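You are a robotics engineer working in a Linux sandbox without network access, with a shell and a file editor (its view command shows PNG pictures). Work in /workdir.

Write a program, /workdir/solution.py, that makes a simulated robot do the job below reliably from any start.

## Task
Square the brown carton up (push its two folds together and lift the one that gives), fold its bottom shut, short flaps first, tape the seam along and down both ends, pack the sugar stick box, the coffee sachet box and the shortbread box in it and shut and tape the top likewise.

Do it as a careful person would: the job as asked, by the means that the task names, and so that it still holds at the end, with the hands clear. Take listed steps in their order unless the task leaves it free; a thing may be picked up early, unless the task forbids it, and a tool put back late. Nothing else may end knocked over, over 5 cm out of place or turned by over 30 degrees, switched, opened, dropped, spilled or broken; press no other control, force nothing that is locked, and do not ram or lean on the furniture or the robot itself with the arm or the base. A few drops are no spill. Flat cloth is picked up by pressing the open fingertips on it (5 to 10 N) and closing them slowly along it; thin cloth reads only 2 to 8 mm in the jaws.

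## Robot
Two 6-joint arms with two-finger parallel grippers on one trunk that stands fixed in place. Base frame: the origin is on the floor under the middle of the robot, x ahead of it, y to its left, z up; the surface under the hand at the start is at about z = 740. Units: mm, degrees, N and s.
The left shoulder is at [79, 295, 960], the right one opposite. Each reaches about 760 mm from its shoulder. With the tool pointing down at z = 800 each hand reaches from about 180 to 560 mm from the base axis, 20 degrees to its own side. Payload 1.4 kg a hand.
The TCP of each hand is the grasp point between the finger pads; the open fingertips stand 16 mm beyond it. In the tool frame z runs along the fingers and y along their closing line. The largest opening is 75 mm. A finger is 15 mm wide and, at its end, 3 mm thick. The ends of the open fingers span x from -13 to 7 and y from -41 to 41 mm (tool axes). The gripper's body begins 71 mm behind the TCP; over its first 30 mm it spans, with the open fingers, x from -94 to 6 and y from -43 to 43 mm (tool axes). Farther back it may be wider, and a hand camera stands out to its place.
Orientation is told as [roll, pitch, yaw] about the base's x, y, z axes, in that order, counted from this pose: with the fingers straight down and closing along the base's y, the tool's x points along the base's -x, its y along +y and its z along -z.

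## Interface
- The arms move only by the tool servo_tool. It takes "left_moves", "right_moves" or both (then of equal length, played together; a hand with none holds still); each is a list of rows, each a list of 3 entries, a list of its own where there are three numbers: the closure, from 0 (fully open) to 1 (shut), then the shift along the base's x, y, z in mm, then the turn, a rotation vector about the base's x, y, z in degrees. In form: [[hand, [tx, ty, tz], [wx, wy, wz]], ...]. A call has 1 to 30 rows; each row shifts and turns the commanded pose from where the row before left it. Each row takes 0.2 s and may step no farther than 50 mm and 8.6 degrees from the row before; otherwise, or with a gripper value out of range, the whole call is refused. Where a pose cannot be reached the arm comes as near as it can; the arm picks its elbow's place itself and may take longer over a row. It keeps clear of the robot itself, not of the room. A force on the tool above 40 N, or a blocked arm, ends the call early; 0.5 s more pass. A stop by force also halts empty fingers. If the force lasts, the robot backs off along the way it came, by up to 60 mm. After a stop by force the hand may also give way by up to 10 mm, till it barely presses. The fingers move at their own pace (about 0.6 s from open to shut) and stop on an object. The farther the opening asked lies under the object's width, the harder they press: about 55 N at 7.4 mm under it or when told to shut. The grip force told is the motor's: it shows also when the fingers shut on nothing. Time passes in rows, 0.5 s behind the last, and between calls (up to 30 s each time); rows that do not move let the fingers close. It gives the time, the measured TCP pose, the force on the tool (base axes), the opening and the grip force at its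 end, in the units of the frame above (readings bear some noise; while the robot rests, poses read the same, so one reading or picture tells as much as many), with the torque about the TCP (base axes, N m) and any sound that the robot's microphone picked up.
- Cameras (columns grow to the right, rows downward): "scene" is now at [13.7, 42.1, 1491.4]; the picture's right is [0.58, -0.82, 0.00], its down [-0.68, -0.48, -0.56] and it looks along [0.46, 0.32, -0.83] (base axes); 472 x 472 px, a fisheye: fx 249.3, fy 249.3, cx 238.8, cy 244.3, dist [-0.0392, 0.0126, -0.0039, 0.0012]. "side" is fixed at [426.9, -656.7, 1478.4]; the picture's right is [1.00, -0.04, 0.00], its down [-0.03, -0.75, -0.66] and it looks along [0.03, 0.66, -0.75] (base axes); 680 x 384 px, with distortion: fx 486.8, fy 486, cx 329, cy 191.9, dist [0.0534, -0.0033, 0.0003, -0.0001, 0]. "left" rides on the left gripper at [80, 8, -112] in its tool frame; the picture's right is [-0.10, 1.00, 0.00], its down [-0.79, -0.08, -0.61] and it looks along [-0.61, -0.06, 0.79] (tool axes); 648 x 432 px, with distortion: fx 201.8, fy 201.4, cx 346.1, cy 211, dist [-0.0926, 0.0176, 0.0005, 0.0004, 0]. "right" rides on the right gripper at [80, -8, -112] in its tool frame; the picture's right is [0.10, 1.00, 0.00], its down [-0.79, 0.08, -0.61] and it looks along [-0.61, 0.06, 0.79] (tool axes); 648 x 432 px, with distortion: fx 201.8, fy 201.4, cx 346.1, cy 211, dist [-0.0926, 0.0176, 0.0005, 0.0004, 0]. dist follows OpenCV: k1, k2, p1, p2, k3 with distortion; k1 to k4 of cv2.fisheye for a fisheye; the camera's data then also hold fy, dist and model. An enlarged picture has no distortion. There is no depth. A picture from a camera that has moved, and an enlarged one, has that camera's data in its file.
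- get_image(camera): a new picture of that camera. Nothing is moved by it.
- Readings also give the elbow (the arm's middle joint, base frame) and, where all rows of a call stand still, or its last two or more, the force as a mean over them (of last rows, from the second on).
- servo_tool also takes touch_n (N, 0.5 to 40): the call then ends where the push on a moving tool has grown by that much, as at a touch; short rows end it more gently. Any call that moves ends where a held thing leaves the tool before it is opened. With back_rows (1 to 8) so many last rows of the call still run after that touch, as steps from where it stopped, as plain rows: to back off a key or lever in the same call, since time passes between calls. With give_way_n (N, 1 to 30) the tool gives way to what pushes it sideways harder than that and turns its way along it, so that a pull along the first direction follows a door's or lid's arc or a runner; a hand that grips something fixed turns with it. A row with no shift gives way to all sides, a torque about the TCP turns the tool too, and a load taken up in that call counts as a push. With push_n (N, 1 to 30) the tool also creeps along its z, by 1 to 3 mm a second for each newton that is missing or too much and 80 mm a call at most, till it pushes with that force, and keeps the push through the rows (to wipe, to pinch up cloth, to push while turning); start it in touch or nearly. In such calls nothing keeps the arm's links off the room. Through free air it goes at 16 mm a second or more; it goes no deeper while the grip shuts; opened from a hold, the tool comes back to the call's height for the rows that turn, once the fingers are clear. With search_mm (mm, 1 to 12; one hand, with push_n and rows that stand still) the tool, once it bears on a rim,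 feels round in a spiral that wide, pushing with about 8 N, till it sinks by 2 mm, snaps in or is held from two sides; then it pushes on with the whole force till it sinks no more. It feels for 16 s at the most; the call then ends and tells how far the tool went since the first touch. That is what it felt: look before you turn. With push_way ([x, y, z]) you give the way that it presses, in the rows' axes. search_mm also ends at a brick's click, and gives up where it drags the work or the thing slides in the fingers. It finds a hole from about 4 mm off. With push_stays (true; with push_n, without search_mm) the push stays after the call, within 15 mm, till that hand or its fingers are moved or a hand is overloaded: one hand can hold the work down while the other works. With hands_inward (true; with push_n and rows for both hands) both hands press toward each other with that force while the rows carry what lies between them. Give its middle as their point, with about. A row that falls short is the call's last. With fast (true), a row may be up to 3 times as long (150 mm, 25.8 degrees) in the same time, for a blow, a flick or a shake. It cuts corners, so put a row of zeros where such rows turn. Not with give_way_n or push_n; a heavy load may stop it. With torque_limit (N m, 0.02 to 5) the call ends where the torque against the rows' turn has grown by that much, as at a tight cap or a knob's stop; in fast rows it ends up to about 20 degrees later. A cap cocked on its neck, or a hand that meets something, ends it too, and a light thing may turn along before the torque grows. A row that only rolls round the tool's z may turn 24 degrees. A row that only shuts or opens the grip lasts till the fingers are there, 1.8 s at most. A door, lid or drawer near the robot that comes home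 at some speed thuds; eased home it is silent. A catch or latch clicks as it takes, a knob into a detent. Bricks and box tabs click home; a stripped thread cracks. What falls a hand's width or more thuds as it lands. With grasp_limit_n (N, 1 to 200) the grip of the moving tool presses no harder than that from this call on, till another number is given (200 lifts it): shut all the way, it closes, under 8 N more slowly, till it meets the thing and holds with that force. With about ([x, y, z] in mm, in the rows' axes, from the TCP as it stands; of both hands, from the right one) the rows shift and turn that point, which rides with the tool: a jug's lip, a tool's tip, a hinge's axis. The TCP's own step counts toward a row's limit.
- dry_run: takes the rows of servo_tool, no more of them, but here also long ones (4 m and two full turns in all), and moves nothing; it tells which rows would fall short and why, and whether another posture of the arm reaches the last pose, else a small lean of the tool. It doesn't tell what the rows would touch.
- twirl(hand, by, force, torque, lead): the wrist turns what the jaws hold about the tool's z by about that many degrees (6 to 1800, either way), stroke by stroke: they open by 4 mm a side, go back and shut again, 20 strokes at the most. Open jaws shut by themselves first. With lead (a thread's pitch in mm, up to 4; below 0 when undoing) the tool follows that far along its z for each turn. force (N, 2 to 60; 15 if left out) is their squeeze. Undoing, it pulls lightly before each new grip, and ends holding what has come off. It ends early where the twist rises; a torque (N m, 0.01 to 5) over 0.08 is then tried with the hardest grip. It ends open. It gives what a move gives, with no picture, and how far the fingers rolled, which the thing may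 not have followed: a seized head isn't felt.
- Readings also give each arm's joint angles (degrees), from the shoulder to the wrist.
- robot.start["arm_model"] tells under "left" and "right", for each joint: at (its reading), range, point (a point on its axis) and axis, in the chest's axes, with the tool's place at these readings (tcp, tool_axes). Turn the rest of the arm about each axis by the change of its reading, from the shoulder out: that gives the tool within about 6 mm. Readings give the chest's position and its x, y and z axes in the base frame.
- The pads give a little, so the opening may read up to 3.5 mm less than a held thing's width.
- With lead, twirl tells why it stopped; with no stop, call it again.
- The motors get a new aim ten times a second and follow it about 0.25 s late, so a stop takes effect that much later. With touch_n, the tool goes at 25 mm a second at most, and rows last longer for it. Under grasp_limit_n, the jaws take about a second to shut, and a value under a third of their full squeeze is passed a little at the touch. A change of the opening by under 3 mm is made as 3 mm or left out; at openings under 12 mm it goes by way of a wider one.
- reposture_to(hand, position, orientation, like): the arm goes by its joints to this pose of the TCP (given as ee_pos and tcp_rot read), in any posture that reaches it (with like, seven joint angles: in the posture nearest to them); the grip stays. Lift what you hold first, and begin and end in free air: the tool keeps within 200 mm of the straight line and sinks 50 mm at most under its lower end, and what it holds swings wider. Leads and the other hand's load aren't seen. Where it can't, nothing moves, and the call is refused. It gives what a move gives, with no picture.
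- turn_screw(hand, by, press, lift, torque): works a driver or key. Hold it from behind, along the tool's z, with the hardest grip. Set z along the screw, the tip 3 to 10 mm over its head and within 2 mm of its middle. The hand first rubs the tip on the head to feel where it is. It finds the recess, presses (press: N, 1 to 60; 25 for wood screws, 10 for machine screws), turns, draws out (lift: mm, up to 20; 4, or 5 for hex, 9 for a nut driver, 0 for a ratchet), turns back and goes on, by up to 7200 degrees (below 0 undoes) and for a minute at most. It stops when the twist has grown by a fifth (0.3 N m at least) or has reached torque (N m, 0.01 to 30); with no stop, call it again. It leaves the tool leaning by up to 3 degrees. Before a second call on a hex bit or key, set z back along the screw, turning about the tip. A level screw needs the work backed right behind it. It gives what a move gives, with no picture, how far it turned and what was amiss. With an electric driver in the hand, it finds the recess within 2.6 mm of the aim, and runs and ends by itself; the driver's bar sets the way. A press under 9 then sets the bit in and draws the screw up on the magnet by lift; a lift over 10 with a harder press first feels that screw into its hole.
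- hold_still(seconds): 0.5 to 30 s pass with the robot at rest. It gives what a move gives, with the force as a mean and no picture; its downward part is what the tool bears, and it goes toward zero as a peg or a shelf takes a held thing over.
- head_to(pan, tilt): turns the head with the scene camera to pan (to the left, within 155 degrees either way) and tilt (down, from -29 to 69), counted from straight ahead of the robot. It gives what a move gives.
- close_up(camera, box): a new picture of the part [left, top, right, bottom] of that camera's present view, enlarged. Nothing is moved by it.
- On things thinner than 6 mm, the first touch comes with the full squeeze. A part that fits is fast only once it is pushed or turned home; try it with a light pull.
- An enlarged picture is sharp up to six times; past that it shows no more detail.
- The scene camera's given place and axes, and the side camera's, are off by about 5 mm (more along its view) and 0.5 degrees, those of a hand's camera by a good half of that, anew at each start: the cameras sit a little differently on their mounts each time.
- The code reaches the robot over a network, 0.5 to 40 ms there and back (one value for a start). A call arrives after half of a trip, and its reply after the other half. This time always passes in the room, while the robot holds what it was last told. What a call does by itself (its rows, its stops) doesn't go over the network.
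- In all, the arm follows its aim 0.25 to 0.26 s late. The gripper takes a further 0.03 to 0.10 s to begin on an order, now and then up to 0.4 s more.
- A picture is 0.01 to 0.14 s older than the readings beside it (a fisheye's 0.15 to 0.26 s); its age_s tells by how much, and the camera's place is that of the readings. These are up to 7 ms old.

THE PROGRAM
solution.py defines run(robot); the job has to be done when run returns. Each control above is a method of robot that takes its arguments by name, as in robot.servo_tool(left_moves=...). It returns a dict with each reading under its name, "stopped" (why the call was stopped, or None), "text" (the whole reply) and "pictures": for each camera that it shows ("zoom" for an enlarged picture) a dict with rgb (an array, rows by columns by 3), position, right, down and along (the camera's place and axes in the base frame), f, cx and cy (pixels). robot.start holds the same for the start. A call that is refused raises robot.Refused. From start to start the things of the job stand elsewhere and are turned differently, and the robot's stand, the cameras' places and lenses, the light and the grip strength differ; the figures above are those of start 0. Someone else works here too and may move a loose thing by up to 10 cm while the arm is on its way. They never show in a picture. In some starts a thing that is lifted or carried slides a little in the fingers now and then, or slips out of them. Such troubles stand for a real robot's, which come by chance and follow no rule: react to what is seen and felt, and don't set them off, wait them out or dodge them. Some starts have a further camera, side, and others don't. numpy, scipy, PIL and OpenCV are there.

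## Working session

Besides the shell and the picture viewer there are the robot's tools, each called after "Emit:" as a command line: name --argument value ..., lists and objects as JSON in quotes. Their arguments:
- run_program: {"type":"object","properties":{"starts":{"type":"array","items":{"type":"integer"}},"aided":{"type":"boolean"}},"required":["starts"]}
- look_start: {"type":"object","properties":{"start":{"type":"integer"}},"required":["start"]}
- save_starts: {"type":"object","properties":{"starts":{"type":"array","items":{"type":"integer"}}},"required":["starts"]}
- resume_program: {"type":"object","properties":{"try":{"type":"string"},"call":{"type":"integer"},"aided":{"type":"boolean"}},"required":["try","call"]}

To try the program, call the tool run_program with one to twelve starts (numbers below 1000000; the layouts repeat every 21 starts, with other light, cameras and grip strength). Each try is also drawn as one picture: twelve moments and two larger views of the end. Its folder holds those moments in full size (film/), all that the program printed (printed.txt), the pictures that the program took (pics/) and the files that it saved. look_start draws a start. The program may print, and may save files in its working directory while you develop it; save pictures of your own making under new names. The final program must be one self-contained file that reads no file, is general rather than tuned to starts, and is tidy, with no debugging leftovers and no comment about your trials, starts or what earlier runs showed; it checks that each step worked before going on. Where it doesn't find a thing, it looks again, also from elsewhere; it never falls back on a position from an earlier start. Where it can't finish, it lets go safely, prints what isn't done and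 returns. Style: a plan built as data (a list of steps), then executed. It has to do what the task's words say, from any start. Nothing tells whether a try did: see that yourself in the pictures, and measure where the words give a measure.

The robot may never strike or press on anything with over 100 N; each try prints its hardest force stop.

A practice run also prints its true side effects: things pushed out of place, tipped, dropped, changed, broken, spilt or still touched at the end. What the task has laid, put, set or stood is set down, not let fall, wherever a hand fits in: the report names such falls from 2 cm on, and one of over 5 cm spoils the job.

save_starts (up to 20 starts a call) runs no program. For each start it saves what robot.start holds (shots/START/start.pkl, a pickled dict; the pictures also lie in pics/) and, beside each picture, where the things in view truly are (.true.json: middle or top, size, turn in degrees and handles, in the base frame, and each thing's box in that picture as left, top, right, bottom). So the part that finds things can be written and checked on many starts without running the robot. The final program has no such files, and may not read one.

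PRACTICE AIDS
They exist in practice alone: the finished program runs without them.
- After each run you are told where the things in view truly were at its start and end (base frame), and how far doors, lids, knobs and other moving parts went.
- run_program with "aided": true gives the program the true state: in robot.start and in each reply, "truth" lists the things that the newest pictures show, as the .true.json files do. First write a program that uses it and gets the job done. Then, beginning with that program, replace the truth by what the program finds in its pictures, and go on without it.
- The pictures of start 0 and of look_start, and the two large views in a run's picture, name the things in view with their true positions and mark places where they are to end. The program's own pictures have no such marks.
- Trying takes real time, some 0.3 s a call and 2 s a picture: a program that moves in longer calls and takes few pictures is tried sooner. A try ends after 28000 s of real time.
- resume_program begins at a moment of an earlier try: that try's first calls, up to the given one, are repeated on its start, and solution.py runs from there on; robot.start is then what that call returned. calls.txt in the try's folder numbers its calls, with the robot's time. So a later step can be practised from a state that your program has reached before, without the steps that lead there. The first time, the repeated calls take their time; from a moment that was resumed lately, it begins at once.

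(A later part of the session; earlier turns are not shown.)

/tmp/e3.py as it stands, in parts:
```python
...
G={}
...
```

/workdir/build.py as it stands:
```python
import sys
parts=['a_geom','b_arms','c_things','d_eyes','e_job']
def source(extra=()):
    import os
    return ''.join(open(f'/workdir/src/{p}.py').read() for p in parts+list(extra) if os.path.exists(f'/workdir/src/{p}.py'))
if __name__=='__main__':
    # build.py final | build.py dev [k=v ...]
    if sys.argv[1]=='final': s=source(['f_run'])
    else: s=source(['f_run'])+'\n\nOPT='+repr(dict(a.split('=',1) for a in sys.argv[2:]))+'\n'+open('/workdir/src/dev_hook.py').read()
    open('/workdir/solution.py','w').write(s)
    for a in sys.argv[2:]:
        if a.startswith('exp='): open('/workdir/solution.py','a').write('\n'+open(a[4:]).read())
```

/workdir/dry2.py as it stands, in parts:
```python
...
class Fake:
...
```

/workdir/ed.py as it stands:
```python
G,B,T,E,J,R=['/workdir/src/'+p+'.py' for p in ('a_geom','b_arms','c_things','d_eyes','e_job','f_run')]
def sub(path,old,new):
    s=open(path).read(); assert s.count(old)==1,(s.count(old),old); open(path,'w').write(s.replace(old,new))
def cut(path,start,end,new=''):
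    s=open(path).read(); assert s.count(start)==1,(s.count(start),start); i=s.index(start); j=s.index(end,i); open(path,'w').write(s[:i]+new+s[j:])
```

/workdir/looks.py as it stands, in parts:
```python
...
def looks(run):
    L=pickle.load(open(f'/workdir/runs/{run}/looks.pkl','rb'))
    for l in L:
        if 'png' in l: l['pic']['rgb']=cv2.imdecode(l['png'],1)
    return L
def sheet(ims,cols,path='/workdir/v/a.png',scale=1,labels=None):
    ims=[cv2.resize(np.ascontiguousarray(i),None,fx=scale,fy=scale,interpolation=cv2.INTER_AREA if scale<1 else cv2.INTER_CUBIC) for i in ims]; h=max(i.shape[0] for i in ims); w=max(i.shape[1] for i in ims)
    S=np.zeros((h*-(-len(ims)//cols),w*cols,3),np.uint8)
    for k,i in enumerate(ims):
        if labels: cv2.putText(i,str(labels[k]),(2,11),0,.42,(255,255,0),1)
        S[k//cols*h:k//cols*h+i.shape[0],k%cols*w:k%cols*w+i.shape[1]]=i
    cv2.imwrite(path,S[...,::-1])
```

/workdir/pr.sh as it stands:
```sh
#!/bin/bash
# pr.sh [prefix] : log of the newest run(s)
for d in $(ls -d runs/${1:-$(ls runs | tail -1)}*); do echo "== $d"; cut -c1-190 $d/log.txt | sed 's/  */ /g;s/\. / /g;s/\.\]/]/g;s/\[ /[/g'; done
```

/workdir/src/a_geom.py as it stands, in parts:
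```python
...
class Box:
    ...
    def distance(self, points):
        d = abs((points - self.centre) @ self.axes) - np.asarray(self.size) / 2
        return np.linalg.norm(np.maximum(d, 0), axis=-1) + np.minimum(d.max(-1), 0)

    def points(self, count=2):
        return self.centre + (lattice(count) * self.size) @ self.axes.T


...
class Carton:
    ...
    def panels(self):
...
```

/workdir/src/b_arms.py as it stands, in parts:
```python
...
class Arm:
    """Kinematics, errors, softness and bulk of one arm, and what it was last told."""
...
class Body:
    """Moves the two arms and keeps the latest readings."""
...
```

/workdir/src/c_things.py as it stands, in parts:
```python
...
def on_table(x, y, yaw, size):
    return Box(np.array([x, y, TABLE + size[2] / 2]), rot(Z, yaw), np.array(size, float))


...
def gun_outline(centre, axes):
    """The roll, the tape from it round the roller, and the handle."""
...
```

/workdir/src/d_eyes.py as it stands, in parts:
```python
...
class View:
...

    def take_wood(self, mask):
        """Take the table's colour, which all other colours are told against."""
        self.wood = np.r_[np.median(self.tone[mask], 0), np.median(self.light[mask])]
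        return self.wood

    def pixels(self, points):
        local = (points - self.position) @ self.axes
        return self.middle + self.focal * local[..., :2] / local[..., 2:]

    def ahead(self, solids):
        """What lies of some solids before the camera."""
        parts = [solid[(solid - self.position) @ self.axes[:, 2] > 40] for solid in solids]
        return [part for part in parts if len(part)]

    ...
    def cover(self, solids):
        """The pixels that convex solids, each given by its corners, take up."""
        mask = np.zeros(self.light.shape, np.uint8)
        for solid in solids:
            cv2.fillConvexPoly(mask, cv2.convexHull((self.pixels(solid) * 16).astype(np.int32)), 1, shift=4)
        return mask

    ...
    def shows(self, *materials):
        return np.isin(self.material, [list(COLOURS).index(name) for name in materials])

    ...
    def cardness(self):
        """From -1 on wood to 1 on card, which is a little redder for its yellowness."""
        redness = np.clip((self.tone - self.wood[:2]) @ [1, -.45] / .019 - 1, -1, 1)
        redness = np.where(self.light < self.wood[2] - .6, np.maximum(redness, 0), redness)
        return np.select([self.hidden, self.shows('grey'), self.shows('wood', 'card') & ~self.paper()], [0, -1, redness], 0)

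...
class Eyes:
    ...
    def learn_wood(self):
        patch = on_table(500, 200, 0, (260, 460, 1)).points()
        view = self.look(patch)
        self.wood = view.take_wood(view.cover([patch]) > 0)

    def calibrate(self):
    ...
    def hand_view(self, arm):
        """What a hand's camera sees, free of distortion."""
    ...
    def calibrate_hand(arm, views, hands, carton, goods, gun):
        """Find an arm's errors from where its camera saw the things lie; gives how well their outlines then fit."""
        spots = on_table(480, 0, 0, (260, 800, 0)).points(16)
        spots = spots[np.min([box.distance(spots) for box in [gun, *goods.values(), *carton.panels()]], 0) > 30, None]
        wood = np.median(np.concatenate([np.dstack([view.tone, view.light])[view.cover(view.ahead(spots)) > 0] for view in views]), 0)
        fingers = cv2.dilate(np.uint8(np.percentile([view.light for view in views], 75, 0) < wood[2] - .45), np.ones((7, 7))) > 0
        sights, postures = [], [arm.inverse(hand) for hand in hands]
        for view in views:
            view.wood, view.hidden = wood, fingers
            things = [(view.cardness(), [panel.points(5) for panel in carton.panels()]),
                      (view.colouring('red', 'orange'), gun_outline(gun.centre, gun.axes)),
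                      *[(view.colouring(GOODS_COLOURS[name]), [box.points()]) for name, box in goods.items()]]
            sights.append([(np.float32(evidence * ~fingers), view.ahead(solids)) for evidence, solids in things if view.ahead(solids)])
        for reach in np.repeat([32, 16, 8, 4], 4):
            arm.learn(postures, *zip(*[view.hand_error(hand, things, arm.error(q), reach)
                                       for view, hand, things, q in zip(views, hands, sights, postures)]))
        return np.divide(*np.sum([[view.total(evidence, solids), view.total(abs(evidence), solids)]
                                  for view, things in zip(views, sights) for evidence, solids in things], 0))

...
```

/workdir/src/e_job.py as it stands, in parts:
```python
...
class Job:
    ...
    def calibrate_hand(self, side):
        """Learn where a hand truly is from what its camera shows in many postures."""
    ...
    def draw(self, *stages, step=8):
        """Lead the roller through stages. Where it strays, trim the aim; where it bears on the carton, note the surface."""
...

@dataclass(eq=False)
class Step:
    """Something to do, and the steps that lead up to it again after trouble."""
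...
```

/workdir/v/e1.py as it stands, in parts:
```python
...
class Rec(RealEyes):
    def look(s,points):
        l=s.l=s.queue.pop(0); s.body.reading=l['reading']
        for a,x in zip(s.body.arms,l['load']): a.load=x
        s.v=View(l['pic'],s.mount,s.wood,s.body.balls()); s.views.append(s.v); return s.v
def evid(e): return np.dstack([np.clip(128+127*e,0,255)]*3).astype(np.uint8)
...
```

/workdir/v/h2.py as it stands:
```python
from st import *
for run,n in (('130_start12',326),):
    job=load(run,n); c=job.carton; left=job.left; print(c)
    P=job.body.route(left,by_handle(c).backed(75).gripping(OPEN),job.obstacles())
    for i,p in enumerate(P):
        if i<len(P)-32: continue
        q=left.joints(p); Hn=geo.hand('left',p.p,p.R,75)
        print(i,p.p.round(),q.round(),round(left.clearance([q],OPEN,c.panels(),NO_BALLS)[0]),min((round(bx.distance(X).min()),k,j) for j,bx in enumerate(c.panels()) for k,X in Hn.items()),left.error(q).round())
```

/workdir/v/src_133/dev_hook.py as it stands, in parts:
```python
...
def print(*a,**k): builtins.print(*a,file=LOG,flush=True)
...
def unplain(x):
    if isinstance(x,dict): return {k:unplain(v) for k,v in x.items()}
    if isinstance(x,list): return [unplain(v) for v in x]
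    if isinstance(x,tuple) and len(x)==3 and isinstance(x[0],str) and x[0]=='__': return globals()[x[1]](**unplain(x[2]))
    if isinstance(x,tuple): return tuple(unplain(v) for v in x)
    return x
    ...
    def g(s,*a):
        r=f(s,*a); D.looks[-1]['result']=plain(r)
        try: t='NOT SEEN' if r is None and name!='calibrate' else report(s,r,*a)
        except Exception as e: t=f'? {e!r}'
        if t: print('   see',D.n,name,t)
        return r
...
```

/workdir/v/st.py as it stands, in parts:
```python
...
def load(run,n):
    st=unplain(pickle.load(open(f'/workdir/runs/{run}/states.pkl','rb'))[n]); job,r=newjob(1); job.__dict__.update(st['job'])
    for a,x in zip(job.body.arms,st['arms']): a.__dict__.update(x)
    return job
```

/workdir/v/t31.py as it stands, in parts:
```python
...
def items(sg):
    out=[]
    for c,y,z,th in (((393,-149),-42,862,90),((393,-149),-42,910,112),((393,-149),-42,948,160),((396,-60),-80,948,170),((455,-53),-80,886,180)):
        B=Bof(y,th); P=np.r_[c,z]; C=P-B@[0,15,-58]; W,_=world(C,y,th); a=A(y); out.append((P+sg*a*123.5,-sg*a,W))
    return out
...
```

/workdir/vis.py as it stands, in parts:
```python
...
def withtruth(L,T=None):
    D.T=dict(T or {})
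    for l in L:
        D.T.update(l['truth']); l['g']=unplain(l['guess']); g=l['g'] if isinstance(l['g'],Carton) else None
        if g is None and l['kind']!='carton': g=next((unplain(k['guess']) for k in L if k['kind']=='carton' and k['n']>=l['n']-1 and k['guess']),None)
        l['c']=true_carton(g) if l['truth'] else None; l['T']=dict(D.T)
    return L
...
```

Emit:
resume_program --try "138_start38" --call 319 --aided true

```text
start 38: the program ran to its end; ended at 1168 s after 247 calls; force stops 0; side effects: none; picture: runs/140_start38/film.png
truly, at the start (base frame, mm): brown carton middle [336.0, -73.0, 742.0], turned -89.0 degrees; sugar stick box middle [271.0, 160.0, 758.0], turned -99.0 degrees; brown carton inside top [291.0, -74.0, 828.0], turned -89.0 degrees; coffee sachet box middle [377.0, 213.0, 760.0], turned 115.0 degrees; shortbread box middle [530.0, 179.0, 757.0], turned -92.0 degrees; brown carton front bottom flap middle [242.0, -75.0, 742.0], turned to 0.0 degrees (shut 90.0, open 0.0); brown carton left wall middle [335.0, -38.0, 749.0], turned to 2.0 degrees (shut 90.0, open 0.0); brown carton left bottom flap middle [245.0, -40.0, 749.0], turned to 0.0 degrees (shut 90.0, open 0.0); brown carton back wall middle [338.0, -243.0, 752.0], turned to 178.0 degrees (shut 90.0, open 0.0); brown carton back bottom flap middle [245.0, -245.0, 752.0], turned to 0.0 degrees (shut 90.0, open 0.0); brown carton front top flap middle [429.0, -72.0, 742.0], turned to 0.0 degrees (shut 90.0, open 0.0); brown carton left top flap middle [425.0, -37.0, 749.0], turned to 0.0 degrees (shut 90.0, open 0.0); brown carton back top flap middle [432.0, -242.0, 752.0], turned to 0.0 degrees (shut 90.0, open 0.0); leaflet middle [652.0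, -211.0, 873.0], turned -96.0 degrees
truly, at the end (base frame, mm): brown carton middle [447.0, -110.0, 792.0], turned -51.0 degrees; sugar stick box middle [446.0, -184.0, 765.0], turned -51.0 degrees; brown carton inside top [380.0, -165.0, 748.0], turned -51.0 degrees; coffee sachet box middle [388.0, -235.0, 767.0], turned 130.0 degrees; shortbread box middle [388.0, -227.0, 804.0], turned -50.0 degrees; brown carton back wall middle [314.0, -222.0, 792.0], turned to 90.9 degrees (shut 90.0, open 0.0); red tape gun middle [528.0, -553.0, 769.0], turned 1.0 degrees; brown carton back top flap middle [347.0, -194.0, 843.0], turned to 90.1 degrees (shut 90.0, open 0.0); brown carton right top flap middle [430.0, -227.0, 839.0], turned to 90.0 degrees (shut 90.0, open 0.0); brown carton right wall middle [457.0, -260.0, 792.0], turned to 89.1 degrees (shut 90.0, open 0.0); brown carton back bottom flap middle [347.0, -194.0, 742.0], turned to 90.0 degrees (shut 90.0, open 0.0); brown carton front top flap middle [413.0, -137.0, 843.0], turned to 90.2 degrees (shut 90.0, open 0.0)
truly, parts that move: brown carton front bottom flap turns from 90 (shut) to 0 (open) degrees: 0 at the start, -0.7 to 90.3 on the way, 90 at the end; brown carton left wall turns from 90 (shut) to 0 (open) degrees: 2 at the start, 2 to 135 on the way, 89.1 at the end; brown carton left bottom flap turns from 90 (shut) to 0 (open) degrees: 0 at the start, 0 to 143.5 on the way, 89.7 at the end; brown carton back wall turns from 90 (shut) to 0 (open) degrees: 178 at the start, 45 to 178 on the way, 90.9 at the end; brown carton back bottom flap turns from 90 (shut) to 0 (open) degrees: 0 at the start, -3.5 to 90.3 on the way, 90 at the end; brown carton front top flap turns from 90 (shut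) to 0 (open) degrees: 0 at the start, -2.9 to 90.3 on the way, 90.2 at the end; brown carton left top flap turns from 90 (shut) to 0 (open) degrees: 0 at the start, -1.5 to 144.9 on the way, 90 at the end; brown carton back top flap turns from 90 (shut) to 0 (open) degrees: 0 at the start, -1 to 90.3 on the way, 90.1 at the end
0 troubles | The carton is packed and taped. | stops 0
```

```bash
cd /workdir; ./pr.sh 140 | cut -c1-170
```

```text
== runs/140_start38
resumed 138_start38 319
 323 approach (428,-102) yaw -59 tip 90 el[-3 1 3] 
 325 take_flap (428,-102) yaw -59 tip 90 el[-3 2 2] 
 326 shut_on_f (428,-102) yaw -59 tip 90 el[-2 2 2] 
 327 stand_up (405,-100) yaw -47 tip 3 dz 8 b-2 el[-3 4 1] 
 328 stand_up (407,-106) yaw -47 el[0 2 4] 
 329 leave_fla (407,-106) yaw -47 el[2 0 -1] 
18 #332 t=694 stand the carton top up: (407,-106) yaw -47 
 inside sugar stick box 0.0
 inside sugar stick box 0.9
19 #356 t=737 pack the sugar stick box: (412,-107) yaw -48 [55.8 39.2 -27.8] yaw 1 tilt 0 
 inside coffee sachet box 0.0
 see 364 goods cof moved [31.9 -40.9]
 inside coffee sachet box 0.63
20 #381 t=782 pack the coffee sachet box: (411,-107) yaw -48 [59.2 -37.4 -25.8] yaw 1 tilt 0 
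 inside shortbread box 0.0
 inside shortbread box 0.93
21 #405 t=826 pack the shortbread box: (415,-113) yaw -47 [52.8 -32.8 11.2] yaw 1 tilt 0 
22 #406 t=826 lay the tape gun ready: (415,-113) yaw -47 
 bend 0 22 2.7 [5 -1 -0] 1.0
 push 0 146 [-6, -8, -5, -3, -3, -5, -4, -3, -5, -6, -4, -2, -1]
23 #440 t=895 fold the left top flap: (416,-140) yaw -49 l88 r22 
 bend 22 10 2.7 [2 0 -1] 1.0
 push 10 98 [-8, -14, -8, -8, -3, -1, -5, -4]
 bend 0 32 2.7 [-4 2 -1] 2.0
 bend 32 66 2.8 [-2 1 1] 1.0
 bend 66 38 2.7 [-2 3 -2] 0.0
24 #464 t=956 fold the right top flap: (416,-138) yaw -48 l88 r87 f36 
 push 36 90 [-20, -19, -13, -11, -5]
 bend 0 66 2.7 [-0 2 1] 2.0
 bend 66 38 2.7 [-2 1 -1] 1.0
25 #483 t=997 fold the long top flaps: (380,-165) yaw -51 l90 r90 f90 b37 
 push 36 90 [-8, -13, -13, -12, 1]
 tips -0.0 0.1
26 #497 t=1017 hold the top shut: (380,-165) yaw -51 l90 r90 f90 b90 
 see 509 roller seen-read [-4.6 -8.8 2.4] turn [-0.1 -1 2.8] err [2 1 0.5]
27 #510 t=1048 take the tape gun to the top: (380,-166) yaw -51 l90 r90 f90 b90 
28 #544 t=1121 tape the top: (380,-166) yaw -51 l90 r90 f90 b90 rr snapr snaprrrrrrrrrrrrrrrrr snapr snap
29 #549 t=1144 lay the tape gun beside the top: (380,-166) yaw -51 l90 r90 f90 b90 
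 tint [19 19 19 19 19 19 19 19 18 19 19 18 19 19 19 19 19 19 19 19 19 19 19 13 12 12 12 12]
 tint [18 16 15 14]
30 #555 t=1153 see that the top is taped: (380,-166) yaw -51 l90 r90 f90 b90 
31 #565 t=1168 put the tape gun back: (380,-166) yaw -51 l90 r90 f90 b90 
The carton is packed and taped.
```

View /workdir/runs/140_start38/film.png

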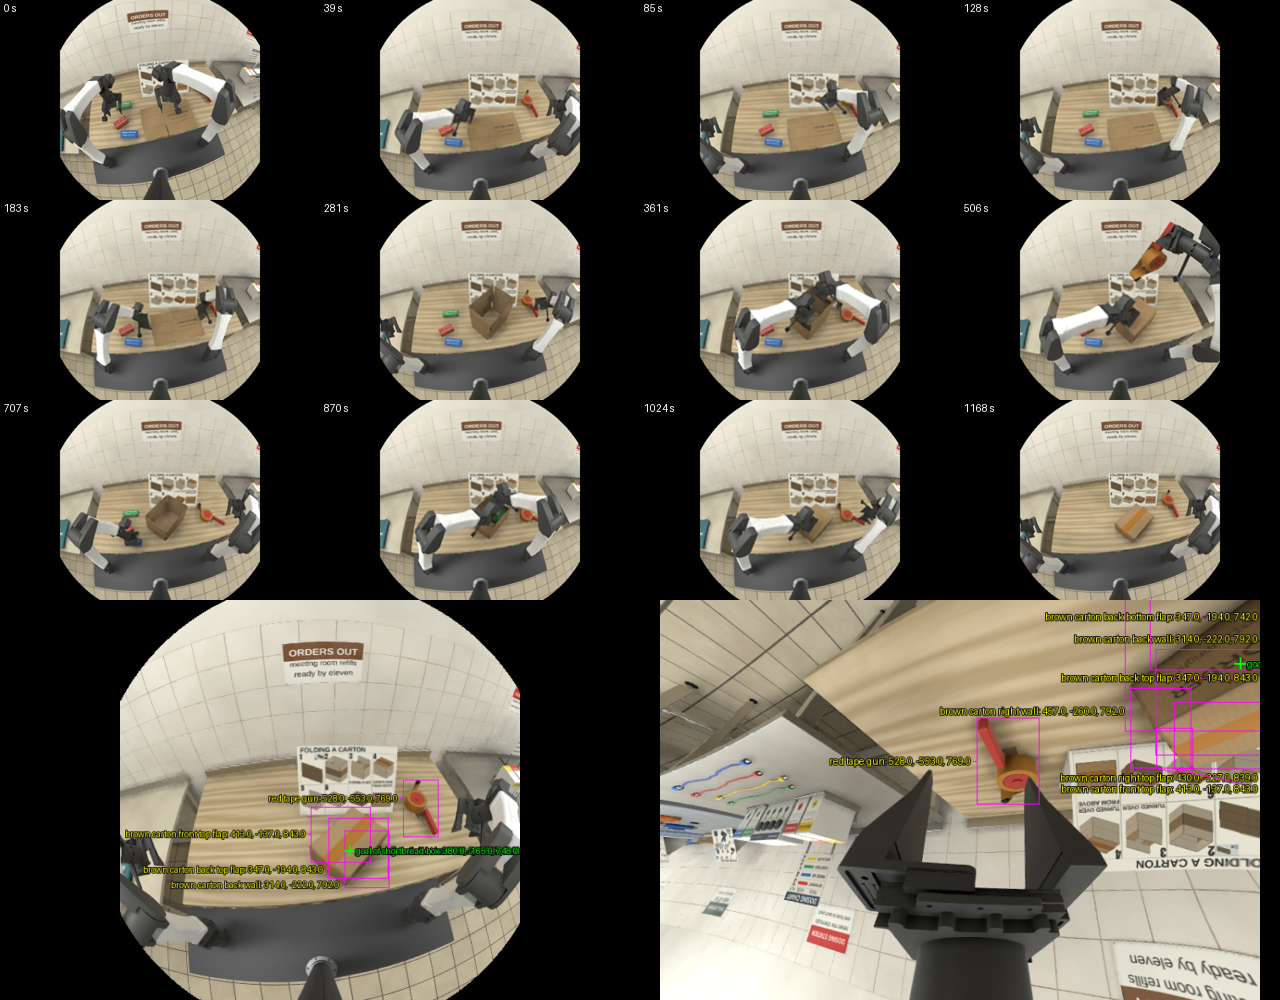

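```bash
cd /workdir; cat > v/x2.py <<'EOF'
Job.take_handle=Job.hook_flap
EOF
python3 build.py dev resume=138_start38 v=stand_up,hook_flap steps=1 exp=v/x2.py
```

```text
(no output)
```

Emit:
resume_program --try "138_start38" --call 319 --aided true

```text
start 38: the program ran to its end; ended at 697 s after 18 calls; force stops 0; side effects: none; picture: runs/141_start38/film.png
truly, at the start (base frame, mm): brown carton middle [336.0, -73.0, 742.0], turned -89.0 degrees; sugar stick box middle [271.0, 160.0, 758.0], turned -99.0 degrees; brown carton inside top [291.0, -74.0, 828.0], turned -89.0 degrees; coffee sachet box middle [377.0, 213.0, 760.0], turned 115.0 degrees; shortbread box middle [530.0, 179.0, 757.0], turned -92.0 degrees; brown carton front bottom flap middle [242.0, -75.0, 742.0], turned to 0.0 degrees (shut 90.0, open 0.0); brown carton left wall middle [335.0, -38.0, 749.0], turned to 2.0 degrees (shut 90.0, open 0.0); brown carton left bottom flap middle [245.0, -40.0, 749.0], turned to 0.0 degrees (shut 90.0, open 0.0); brown carton back wall middle [338.0, -243.0, 752.0], turned to 178.0 degrees (shut 90.0, open 0.0); brown carton back bottom flap middle [245.0, -245.0, 752.0], turned to 0.0 degrees (shut 90.0, open 0.0); brown carton front top flap middle [429.0, -72.0, 742.0], turned to 0.0 degrees (shut 90.0, open 0.0); brown carton left top flap middle [425.0, -37.0, 749.0], turned to 0.0 degrees (shut 90.0, open 0.0); brown carton back top flap middle [432.0, -242.0, 752.0], turned to 0.0 degrees (shut 90.0, open 0.0); leaflet middle [652.0, -211.0, 873.0], turned -96.0 degrees
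truly, at the end (base frame, mm): brown carton middle [459.0, -35.0, 792.0], turned -47.0 degrees; sugar stick box middle [271.0, 160.0, 758.0], turned -99.0 degrees; brown carton inside top [395.0, -94.0, 748.0], turned -47.0 degrees; coffee sachet box middle [377.0, 213.0, 760.0], turned 115.0 degrees; shortbread box middle [530.0, 179.0, 757.0], turned -92.0 degrees; red tape gun middle [388.0, -491.0, 769.0], turned 45.0 degrees; brown carton back top flap middle [333.0, -155.0, 886.0], turned to 0.2 degrees (shut 90.0, open 0.0); brown carton right top flap middle [479.0, -184.0, 882.0], turned to 0.1 degrees (shut 90.0, open 0.0); brown carton back wall middle [333.0, -155.0, 792.0], turned to 91.0 degrees (shut 90.0, open 0.0); brown carton right wall middle [479.0, -184.0, 792.0], turned to 89.0 degrees (shut 90.0, open 0.0)
truly, parts that move: brown carton front bottom flap turns from 90 (shut) to 0 (open) degrees: 0 at the start, 0 to 90.2 on the way, 90.1 at the end; brown carton left wall turns from 90 (shut) to 0 (open) degrees: 2 at the start, 2 to 89 on the way, 89 at the end; brown carton left bottom flap turns from 90 (shut) to 0 (open) degrees: 0 at the start, 0 to 0 on the way, 0 at the end; brown carton back wall turns from 90 (shut) to 0 (open) degrees: 178 at the start, 91 to 178 on the way, 91 at the end; brown carton back bottom flap turns from 90 (shut) to 0 (open) degrees: 0 at the start, 0 to 90.1 on the way, 90.1 at the end; brown carton front top flap turns from 90 (shut) to 0 (open) degrees: 0 at the start, -2.4 to 1 on the way, 0.4 at the end; brown carton left top flap turns from 90 (shut) to 0 (open) degrees: 0 at the start, 0 to 0.1 on the way, -0 at the end; brown carton back top flap turns from 90 (shut) to 0 (open) degrees: 0 at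 the start, 0 to 0.2 on the way, 0.2 at the end
0 troubles | 18 #332 t=697 stand the carton top up: (396,-95) y | stops 0
```

```bash
cd /workdir; ./pr.sh 141 | cut -c1-170
```

```text
== runs/141_start38
resumed 138_start38 319
 323 approach (428,-102) yaw -59 tip 90 el[-4 0 3] 
 325 hook_flap (446,-90) yaw -59 tip 75 el[-2 3 -8] 
 326 shut_on_f (440,-80) yaw -54 tip 73 roll -2 dz 4 b-2 el[1 3 2] 
 327 stand_up (397,-90) yaw -47 tip 4 roll -7 dz 21 b-2 el[-3 4 1] 
 328 stand_up (397,-96) yaw -47 roll -6 dz 12 el[-1 2 3] 
 329 leave_fla (396,-95) yaw -47 el[0 2 -1] 
18 #332 t=697 stand the carton top up: (396,-95) yaw -47 
```

```bash
cd /workdir; ls v/*.py | tr '\n' ' '; grep -l cal_ v/*.py | xargs wc -l; grep " hand " runs/138_start28/log.txt
```

```text
v/c1.py v/c2.py v/c3.py v/c4.py v/c5.py v/c6.py v/c7.py v/c8.py v/c9.py v/e1.py v/e3.py v/ed1.py v/ed10.py v/ed11.py v/ed12.py v/ed13.py v/ed14.py v/ed2.py v/ed3.py v/ed4.py v/ed5.py v/ed6.py v/ed7.py v/ed8.py v/ed9.py v/erect025.py v/f1.py v/f2.py v/f3.py v/f4.py v/f5.py v/fitbody.py v/g1.py v/h1.py v/h10.py v/h2.py v/h3.py v/h4.py v/h5.py v/h6.py v/h7.py v/h8.py v/h9.py v/k1.py v/k2.py v/l1.py v/m1.py v/m2.py v/p1.py v/p2.py v/p3.py v/p4.py v/q1.py v/r1.py v/sh.py v/sol.py v/st.py v/t1.py v/t10.py v/t11.py v/t12.py v/t13.py v/t14.py v/t15.py v/t16.py v/t17.py v/t18.py v/t19.py v/t2.py v/t20.py v/t21.py v/t22.py v/t23.py v/t24.py v/t3.py v/t30.py v/t31.py v/t32.py v/t4.py v/t40.py v/t41.py v/t42.py v/t43.py v/t5.py v/t50.py v/t51.py v/t52.py v/t53.py v/t54.py v/t55.py v/t6.py v/t60.py v/t61.py v/t62.py v/t63.py v/t7.py v/t8.py v/t9.py v/tp.py v/x1.py v/x2.py v/x3.py v/x4.py v/x5.py   17 v/c1.py
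  18 v/ed14.py
  35 total
   hand left 12 0.89 [-0.6  0.1  0.7  1.1 -0.3  0.2] [ 9.  8.  6.  9. 13. 10. 10. 12. 11. 11.  9. 10.]
   hand right 12 0.66 [-0.2  0.4 -0.4  2.9  0.  -1.4] [10.  6.  8. 13. 13. 10.  9.  8.  7.  7.  6.  8.]
```

```bash
cd /workdir; cat v/c1.py
```

```text
"""replay a hand calibration: c1.py RUN side"""
import sys; sys.path.insert(0,'/workdir'); sys.path.insert(0,'/workdir/v')
from h2 import *
import os
def replay(run,side,true=False,keep=None):
    d=unplain(pickle.load(open(f'runs/{run}/cal_{side}.pkl','rb'))); A=Arm(side); V=[]; c,G,g=d['things']
    if true: D.T=d['T']; c=flat_truth({('brown carton '+k):v for k,v in D.T.items()}); G={k:true_box(k,GOODS[k]) for k in GOODS}; g=true_box('red tape gun',GUN_SIZE)
    if keep is not None: d['pics']=[d['pics'][i] for i in keep]; d['hands']=[d['hands'][i] for i in keep]
    for s in d['pics']:
        b=Body(Fake()); b.call=lambda *a,**k:{'pictures':{side:dict({k:np.array(v) if isinstance(v,list) else v for k,v in s['pic'].items()},rgb=cv2.imdecode(s['png'],1))}}
        V.append(RealEyes(b).hand_view(A))
    q=RealEyes.calibrate_hand(A,V,d['hands'],c,G,g); S=[b.points(5) for b in c.panels()]+[b.points() for b in G.values()]+gun_outline(g.centre,g.axes)
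    return A,V,d,S,q
if __name__=='__main__':
    A,V,d,S,q=replay(*sys.argv[1:3],'TRUE' in os.environ); print(q,A.offsets)
    for h in d['hands']: print(A.inverse(h).round(),h.p.round(),A.error(A.inverse(h)))
    sheet([draw(undist(s['pic'],s['png'])['rgb'],v,v.ahead(S),(255,255,255)) for s,v in zip(d['pics'],V)],4,scale=.46)
```

```bash
cd /workdir; python3 v/c1.py 138_start28 right 2>&1 | tail -15; ls -t *.png v/*.png | head -2
```

```text
Carton(x=465.4548771518008, y=-77.3637035630484, yaw=-43.63064233829287, tip=90, corner=90.0, floored=True, flaps={'left': 0.0, 'right': 0.0, 'front': 0.0, 'back': 0.0}, taped=False)
Traceback (most recent call last):
  File "/workdir/v/c1.py", line 3, in <module>
    from h2 import *
  File "/workdir/v/h2.py", line 8, in <module>
    print(i,p.p.round(),q.round(),round(left.clearance([q],OPEN,c.panels(),NO_BALLS)[0]),min((round(bx.distance(X).min()),k,j) for j,bx in enumerate(c.panels()) for k,X in Hn.items()),left.error(q).round())
                                        ^^^^^^^^^^^^^^
AttributeError: 'Arm' object has no attribute 'clearance'
v/a.png
v/b.pngls: cannot access '*.png': No such file or directory
```

View /workdir/v/a.png

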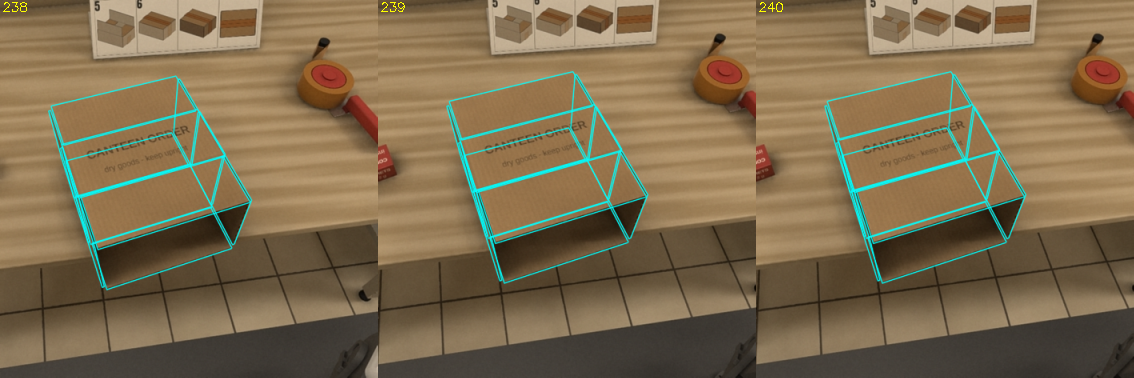

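```bash
cd /workdir; cat > v/c1.py <<'EOF'
"""replay a hand calibration: c1.py RUN side [ev]"""
from e1 import *
import os,pickle
def recal(run,side):
    d=unplain(pickle.load(open(f'/workdir/runs/{run}/cal_{side}.pkl','rb'))); A=Arm(side); V=[]; c,G,g=d['things']; I=[]
    for s,h in zip(d['pics'],d['hands']):
        b=Body(Fake()); pic=dict({k:np.array(v) if isinstance(v,list) else v for k,v in s['pic'].items()},rgb=cv2.imdecode(s['png'],1)); b.call=lambda *a,**k:{'pictures':{side:pic}}; b.read=lambda arm:h
        V.append(RealEyes(b).hand_view(A))
        lens=np.array([[pic['f'],0,pic['cx']],[0,pic['fy'],pic['cy']],[0,0,1]])
        I.append(cv2.remap(pic['rgb'],*cv2.initUndistortRectifyMap(lens,np.array(pic['dist']),None,np.array([[300,0,420],[0,300,300],[0,0,1.]]),(840,600),cv2.CV_32F),cv2.INTER_CUBIC))
    q=RealEyes.calibrate_hand(A,V,d['hands'],c,G,g); S=[b.points(5) for b in c.panels()]+[b.points() for b in G.values()]+gun_outline(g.centre,g.axes)
    return A,V,d,S,q,I
if __name__=='__main__':
    A,V,d,S,q,I=recal(*sys.argv[1:3]); print(q,A.offsets,V[0].wood.round(2).tolist())
    sheet([draw(evid(v.cardness()) if 'ev' in sys.argv else i,v,v.ahead(S),(0,255,255)) for i,v in zip(I,V)],4,scale=.46)
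EOF
cd v; python3 c1.py 138_start28 right; cp a.png b.png; python3 c1.py 138_start28 right ev
```

```text
0.6625789863593587 [-0.2  0.4 -0.4  2.9  0.  -1.4] [0.15000000596046448, 0.25, 4.769999980926514]
0.6625789863593587 [-0.2  0.4 -0.4  2.9  0.  -1.4] [0.15000000596046448, 0.25, 4.769999980926514]
```

View /workdir/v/b.png

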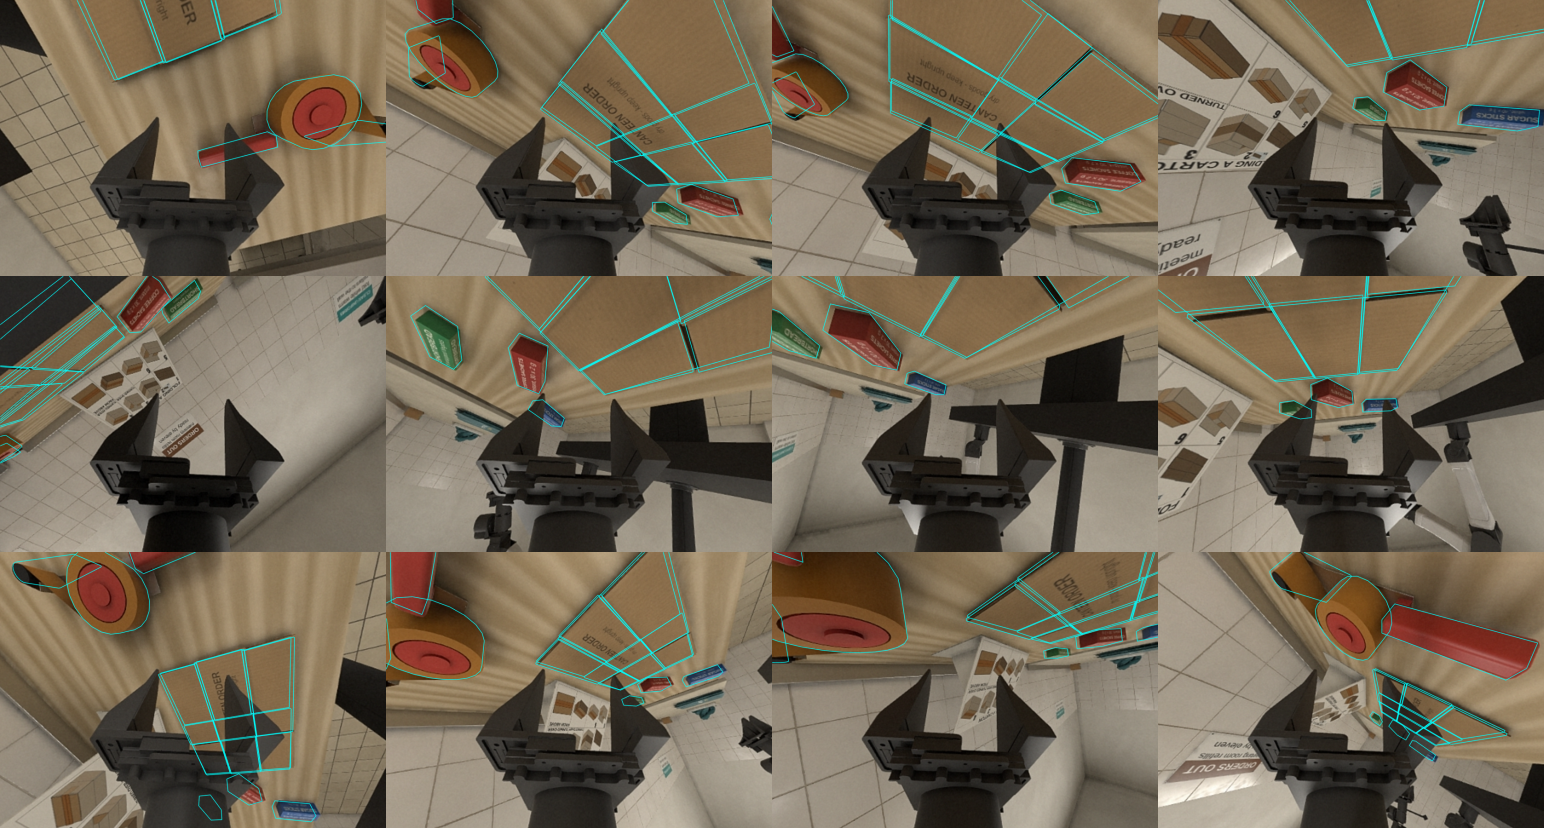

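View /workdir/v/a.png

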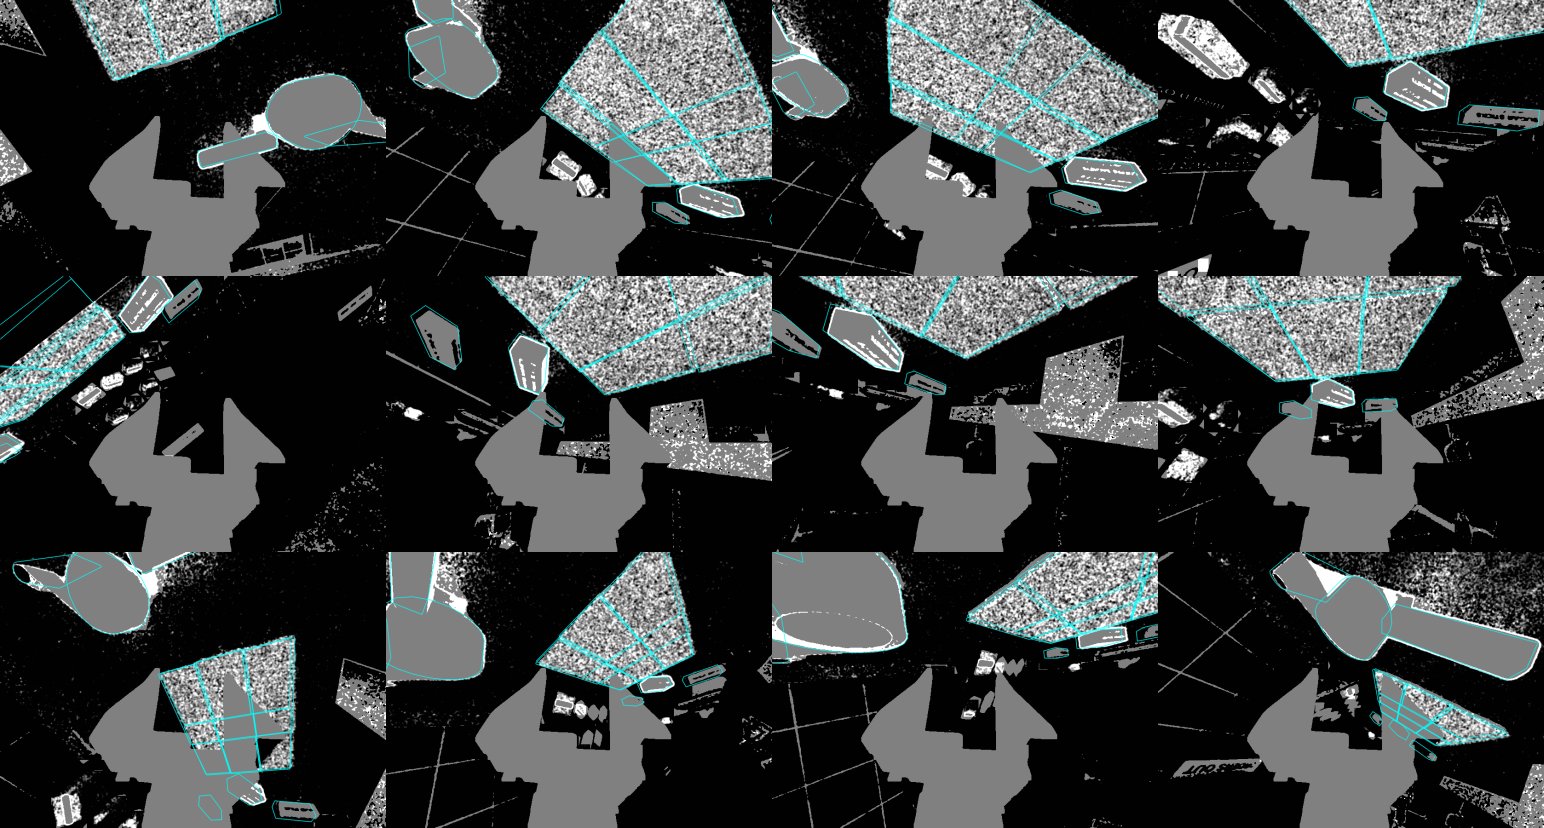

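```bash
cd /workdir/v; cat > c2.py <<'EOF'
from c1 import *
import glob
for r in sys.argv[1:]:
  for side in ('left','right'):
    try: A,V,d,S,q,I=recal(r,side)
    except Exception as e: print(r,side,e); continue
    c,G,g=d['things']; spots=on_table(480,0,0,(260,800,0)).points(16); spots=spots[np.min([b.distance(spots) for b in [g,*G.values(),*c.panels()]],0)>30,None]
    R=[(v.tone-v.wood[:2])@[1,-.45] for v in V]
    w=np.concatenate([x[(v.cover(v.ahead(spots))>0)&~v.hidden&v.shows('wood','card')] for x,v in zip(R,V)]); k=np.concatenate([x[(v.cover(v.ahead([p.points(5) for p in c.panels()]))>0)&~v.hidden&v.shows('wood','card')] for x,v in zip(R,V)])
    print(r,side,round(q,2),V[0].wood.astype(float).round(2).tolist(),'wood',(1000*np.percentile(w,[16,50,84])).round(),'card',(1000*np.percentile(k,[16,50,84])).round(),flush=True)
EOF
(python3 c2.py 138_start28 138_start32 138_start37 138_start38 134_start21 134_start23 134_start26 > /tmp/a.txt 2>&1 &); python3 c2.py 134_start27 134_start35 134_start40 133_start12 133_start14 133_start18 133_start19 133_start20; sleep 5; cat /tmp/a.txt
```

```text
134_start27 left 0.93 [0.1, 0.22, 4.91] wood [-8. -2.  6.] card [27. 33. 39.]
134_start27 right 0.92 [0.19, 0.28, 4.87] wood [-6.  3. 14.] card [32. 41. 51.]
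134_start35 left 0.87 [0.12, 0.26, 5.03] wood [-5. -1.  3.] card [30. 35. 40.]
134_start35 right 0.92 [0.14, 0.25, 5.14] wood [-5. -1.  3.] card [32. 36. 39.]
134_start40 left 0.89 [0.19, 0.3, 4.86] wood [-8. -2.  5.] card [26. 34. 40.]
134_start40 right 0.9 [0.14, 0.25, 4.95] wood [-3.  6. 13.] card [35. 43. 50.]
133_start12 left 0.75 [0.23, 0.36, 4.71] wood [-14.  -8.   5.] card [18. 25. 31.]
133_start12 right 0.86 [0.11, 0.26, 4.81] wood [-9. -2. 18.] card [24. 31. 38.]
133_start14 left 0.88 [0.14, 0.26, 4.97] wood [-5. -1.  4.] card [30. 36. 41.]
133_start14 right 0.91 [0.11, 0.21, 5.02] wood [-6. -2.  4.] card [29. 36. 43.]
133_start18 left 0.93 [0.13, 0.25, 4.97] wood [-7. -1.  8.] card [29. 36. 43.]
133_start18 right 0.88 [0.11, 0.21, 4.91] wood [-13.  -6.   3.] card [25. 32. 38.]
133_start19 left 0.89 [0.12, 0.28, 4.93] wood [-8. -4.  4.] card [28. 34. 38.]
133_start19 right 0.91 [0.13, 0.28, 4.85] wood [-4.  5. 15.] card [36. 45. 54.]
133_start20 left 0.89 [0.15, 0.25, 4.99] wood [-6. -1.  4.] card [28. 35. 40.]
133_start20 right 0.93 [0.12, 0.21, 5.02] wood [-4. -0.  7.] card [31. 36. 41.]
138_start28 left 0.89 [0.17, 0.29, 4.86] wood [-15.  -8.   1.] card [22. 28. 33.]
138_start28 right 0.66 [0.15, 0.25, 4.77] wood [-21. -12.   2.] card [15. 24. 33.]
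138_start32 left 0.87 [0.2, 0.3, 4.96] wood [-14.  -8.  -0.] card [21. 30. 39.]
138_start32 right 0.91 [0.16, 0.27, 4.96] wood [-2.  2.  7.] card [35. 40. 44.]
138_start37 left 0.88 [0.18, 0.27, 4.81] wood [-16. -10.  -2.] card [22. 30. 37.]
138_start37 right 0.94 [0.16, 0.25, 4.93] wood [-6. -2.  4.] card [33. 38. 43.]
138_start38 left 0.95 [0.1, 0.23, 5.12] wood [-5.  0.  6.] card [33. 39. 44.]
138_start38 right 0.94 [0.08, 0.2, 5.17] wood [-4.  1.  6.] card [35. 39. 42.]
134_start21 left 0.94 [0.17, 0.32, 5.05] wood [-6. -0.  6.] card [27. 35. 42.]
134_start21 right 0.9 [0.17, 0.27, 5.14] wood [0. 4. 8.] card [36. 39. 43.]
134_start23 left 0.95 [0.13, 0.31, 5.0] wood [-4.  1.  6.] card [32. 38. 45.]
134_start23 right 0.88 [0.13, 0.26, 4.98] wood [-5.  2. 10.] card [33. 40. 47.]
134_start26 left 0.91 [0.17, 0.31, 4.84] wood [-9. -1.  8.] card [26. 37. 48.]
134_start26 right 0.94 [0.16, 0.29, 4.85] wood [-7.  1. 10.] card [27. 39. 50.]
```

```bash
cd /workdir; cat > /tmp/p.py <<'EOF'
from ed import *
sub(E,'''@dataclass
class Room:''','''def prevailing(colours):
    """The middle of the densest half of some colours."""
    middle = np.median(colours, 0)
    for _ in range(5):
        middle = colours[np.argsort((colours - middle) ** 2 @ [1, 1, .02])[:len(colours) // 2]].mean(0)
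    return middle


@dataclass
class Room:''')
cut(E,"    def take_wood(self, mask):","    def pixels(self","""    def colours(self, solids):
        return np.dstack([self.tone, self.light])[self.cover(solids) > 0].astype(float)

""")
sub(E,"""        patch = on_table(500, 200, 0, (260, 460, 1)).points()
        view = self.look(patch)
        self.wood = view.take_wood(view.cover([patch]) > 0)
""","""        \"\"\"Take the table's colour, which all other colours are told against.\"\"\"
        patch = on_table(500, 200, 0, (260, 460, 1)).points()
        self.wood = prevailing(self.look(patch).colours([patch]))
""")
sub(E,"wood = np.median(np.concatenate([np.dstack([view.tone, view.light])[view.cover(view.ahead(spots)) > 0] for view in views]), 0)","wood = prevailing(np.concatenate([view.colours(view.ahead(spots)) for view in views]))")
EOF
python3 /tmp/p.py; cd v; (python3 c2.py 138_start28 138_start32 138_start37  134_start21  > /tmp/a.txt 2>&1 &); python3 c2.py 134_start40 133_start12 133_start18 133_start19; sleep 5; cat /tmp/a.txt
cat > c3.py <<'EOF'
from e1 import *
for name in sys.argv[1:]:
    b=Body(Fake()); e=Rec(b); L=withtruth(looks(name)); e.views=[]
    l=[l for l in L if l['kind']=='learn_wood'][0]; e.queue=[l]; e.learn_wood(); new=e.wood; out=[]
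    l=[l for l in L if l['kind']=='carton'][1]; old=l['wood']; c=unplain(l['result'])
    for w in (old,new):
        e.queue=[l]; e.mount,e.wood=l['mount'],w; v=e.look(0); R=(v.tone-w[:2])@[1,-.45]; m=v.cover([p.points() for p in c.panels()]); ring=cv2.dilate(m,np.ones((61,61)))>cv2.dilate(m,np.ones((11,11))); ok=v.shows('wood','card')&(v.light>w[2]-.3)
        out.append((w.astype(float).round(3).tolist(),round(1000*np.median(R[ring&ok])),round(1000*np.median(R[(m>0)&ok]))))
    print(name,*out)
EOF
python3 c3.py 138_start28 138_start32 138_start37 138_start38 134_start21 134_start23 134_start26 134_start27 134_start35 134_start40 133_start12 133_start14 133_start18 133_start19 133_start20
```

```text
134_start40 left 0.9 [0.19, 0.29, 4.9] wood [-6.  0.  7.] card [29. 36. 43.]
134_start40 right 0.89 [0.15, 0.26, 5.03] wood [-8. -0.  7.] card [30. 37. 45.]
133_start12 left 0.87 [0.22, 0.36, 4.9] wood [-8. -1. 11.] card [26. 32. 38.]
133_start12 right 0.89 [0.11, 0.28, 4.91] wood [-5.  1. 19.] card [28. 35. 42.]
133_start18 left 0.94 [0.12, 0.24, 5.03] wood [-5.  1. 10.] card [31. 38. 45.]
133_start18 right 0.91 [0.11, 0.22, 4.98] wood [-6. -0.  9.] card [31. 38. 44.]
133_start19 left 0.91 [0.12, 0.28, 4.99] wood [-5. -0.  8.] card [32. 37. 42.]
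133_start19 right 0.9 [0.14, 0.29, 4.93] wood [-9. -0. 10.] card [30. 39. 48.]
138_start28 left 0.94 [0.15, 0.28, 4.96] wood [-7.  0.  9.] card [30. 36. 42.]
138_start28 right 0.89 [0.14, 0.27, 4.87] wood [-7.  1. 13.] card [28. 37. 46.]
138_start32 left 0.92 [0.19, 0.3, 5.09] wood [-8. -1.  6.] card [27. 36. 45.]
138_start32 right 0.91 [0.16, 0.27, 5.03] wood [-4. -0.  4.] card [32. 37. 42.]
138_start37 left 0.92 [0.17, 0.27, 4.86] wood [-7. -1.  7.] card [31. 39. 46.]
138_start37 right 0.94 [0.16, 0.26, 5.0] wood [-4.  1.  7.] card [36. 41. 46.]
134_start21 left 0.95 [0.17, 0.31, 5.17] wood [-4.  1.  7.] card [29. 37. 44.]
134_start21 right 0.89 [0.18, 0.28, 5.21] wood [-3.  1.  5.] card [32. 36. 40.]
138_start28 ([0.153, 0.287, 4.881], -3, 35) ([0.148, 0.283, 4.914], 1, 38)
138_start32 ([0.159, 0.289, 5.019], 1, 37) ([0.162, 0.298, 5.023], 2, 37)
138_start37 ([0.152, 0.271, 4.906], 1, 38) ([0.153, 0.277, 4.923], 3, 40)
138_start38 ([0.163, 0.286, 5.166], 2, 39) ([0.167, 0.293, 5.168], 1, 38)
134_start21 ([0.155, 0.321, 5.126], 3, 37) ([0.153, 0.314, 5.19], 2, 37)
134_start23 ([0.088, 0.239, 5.195], 1, 37) ([0.088, 0.242, 5.214], 2, 39)
134_start26 ([0.18, 0.325, 4.874], 4, 40) ([0.176, 0.311, 4.937], 2, 38)
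134_start27 ([0.183, 0.293, 4.659], -3, 35) ([0.17, 0.273, 4.784], 1, 39)
134_start35 ([0.155, 0.275, 5.063], -2, 34) ([0.148, 0.266, 5.114], 1, 37)
134_start40 ([0.164, 0.293, 4.998], 1, 38) ([0.166, 0.299, 5.006], 1, 38)
133_start12 ([0.152, 0.328, 4.88], -3, 33) ([0.142, 0.312, 4.999], 0, 36)
133_start14 ([0.095, 0.231, 4.997], -2, 35) ([0.088, 0.221, 5.051], 0, 37)
133_start18 ([0.095, 0.215, 4.866], -2, 35) ([0.097, 0.224, 4.868], 0, 38)
133_start19 ([0.116, 0.284, 4.967], 3, 40) ([0.118, 0.29, 4.978], 3, 40)
133_start20 ([0.138, 0.244, 4.994], -4, 33) ([0.132, 0.237, 5.063], -1, 37)
```

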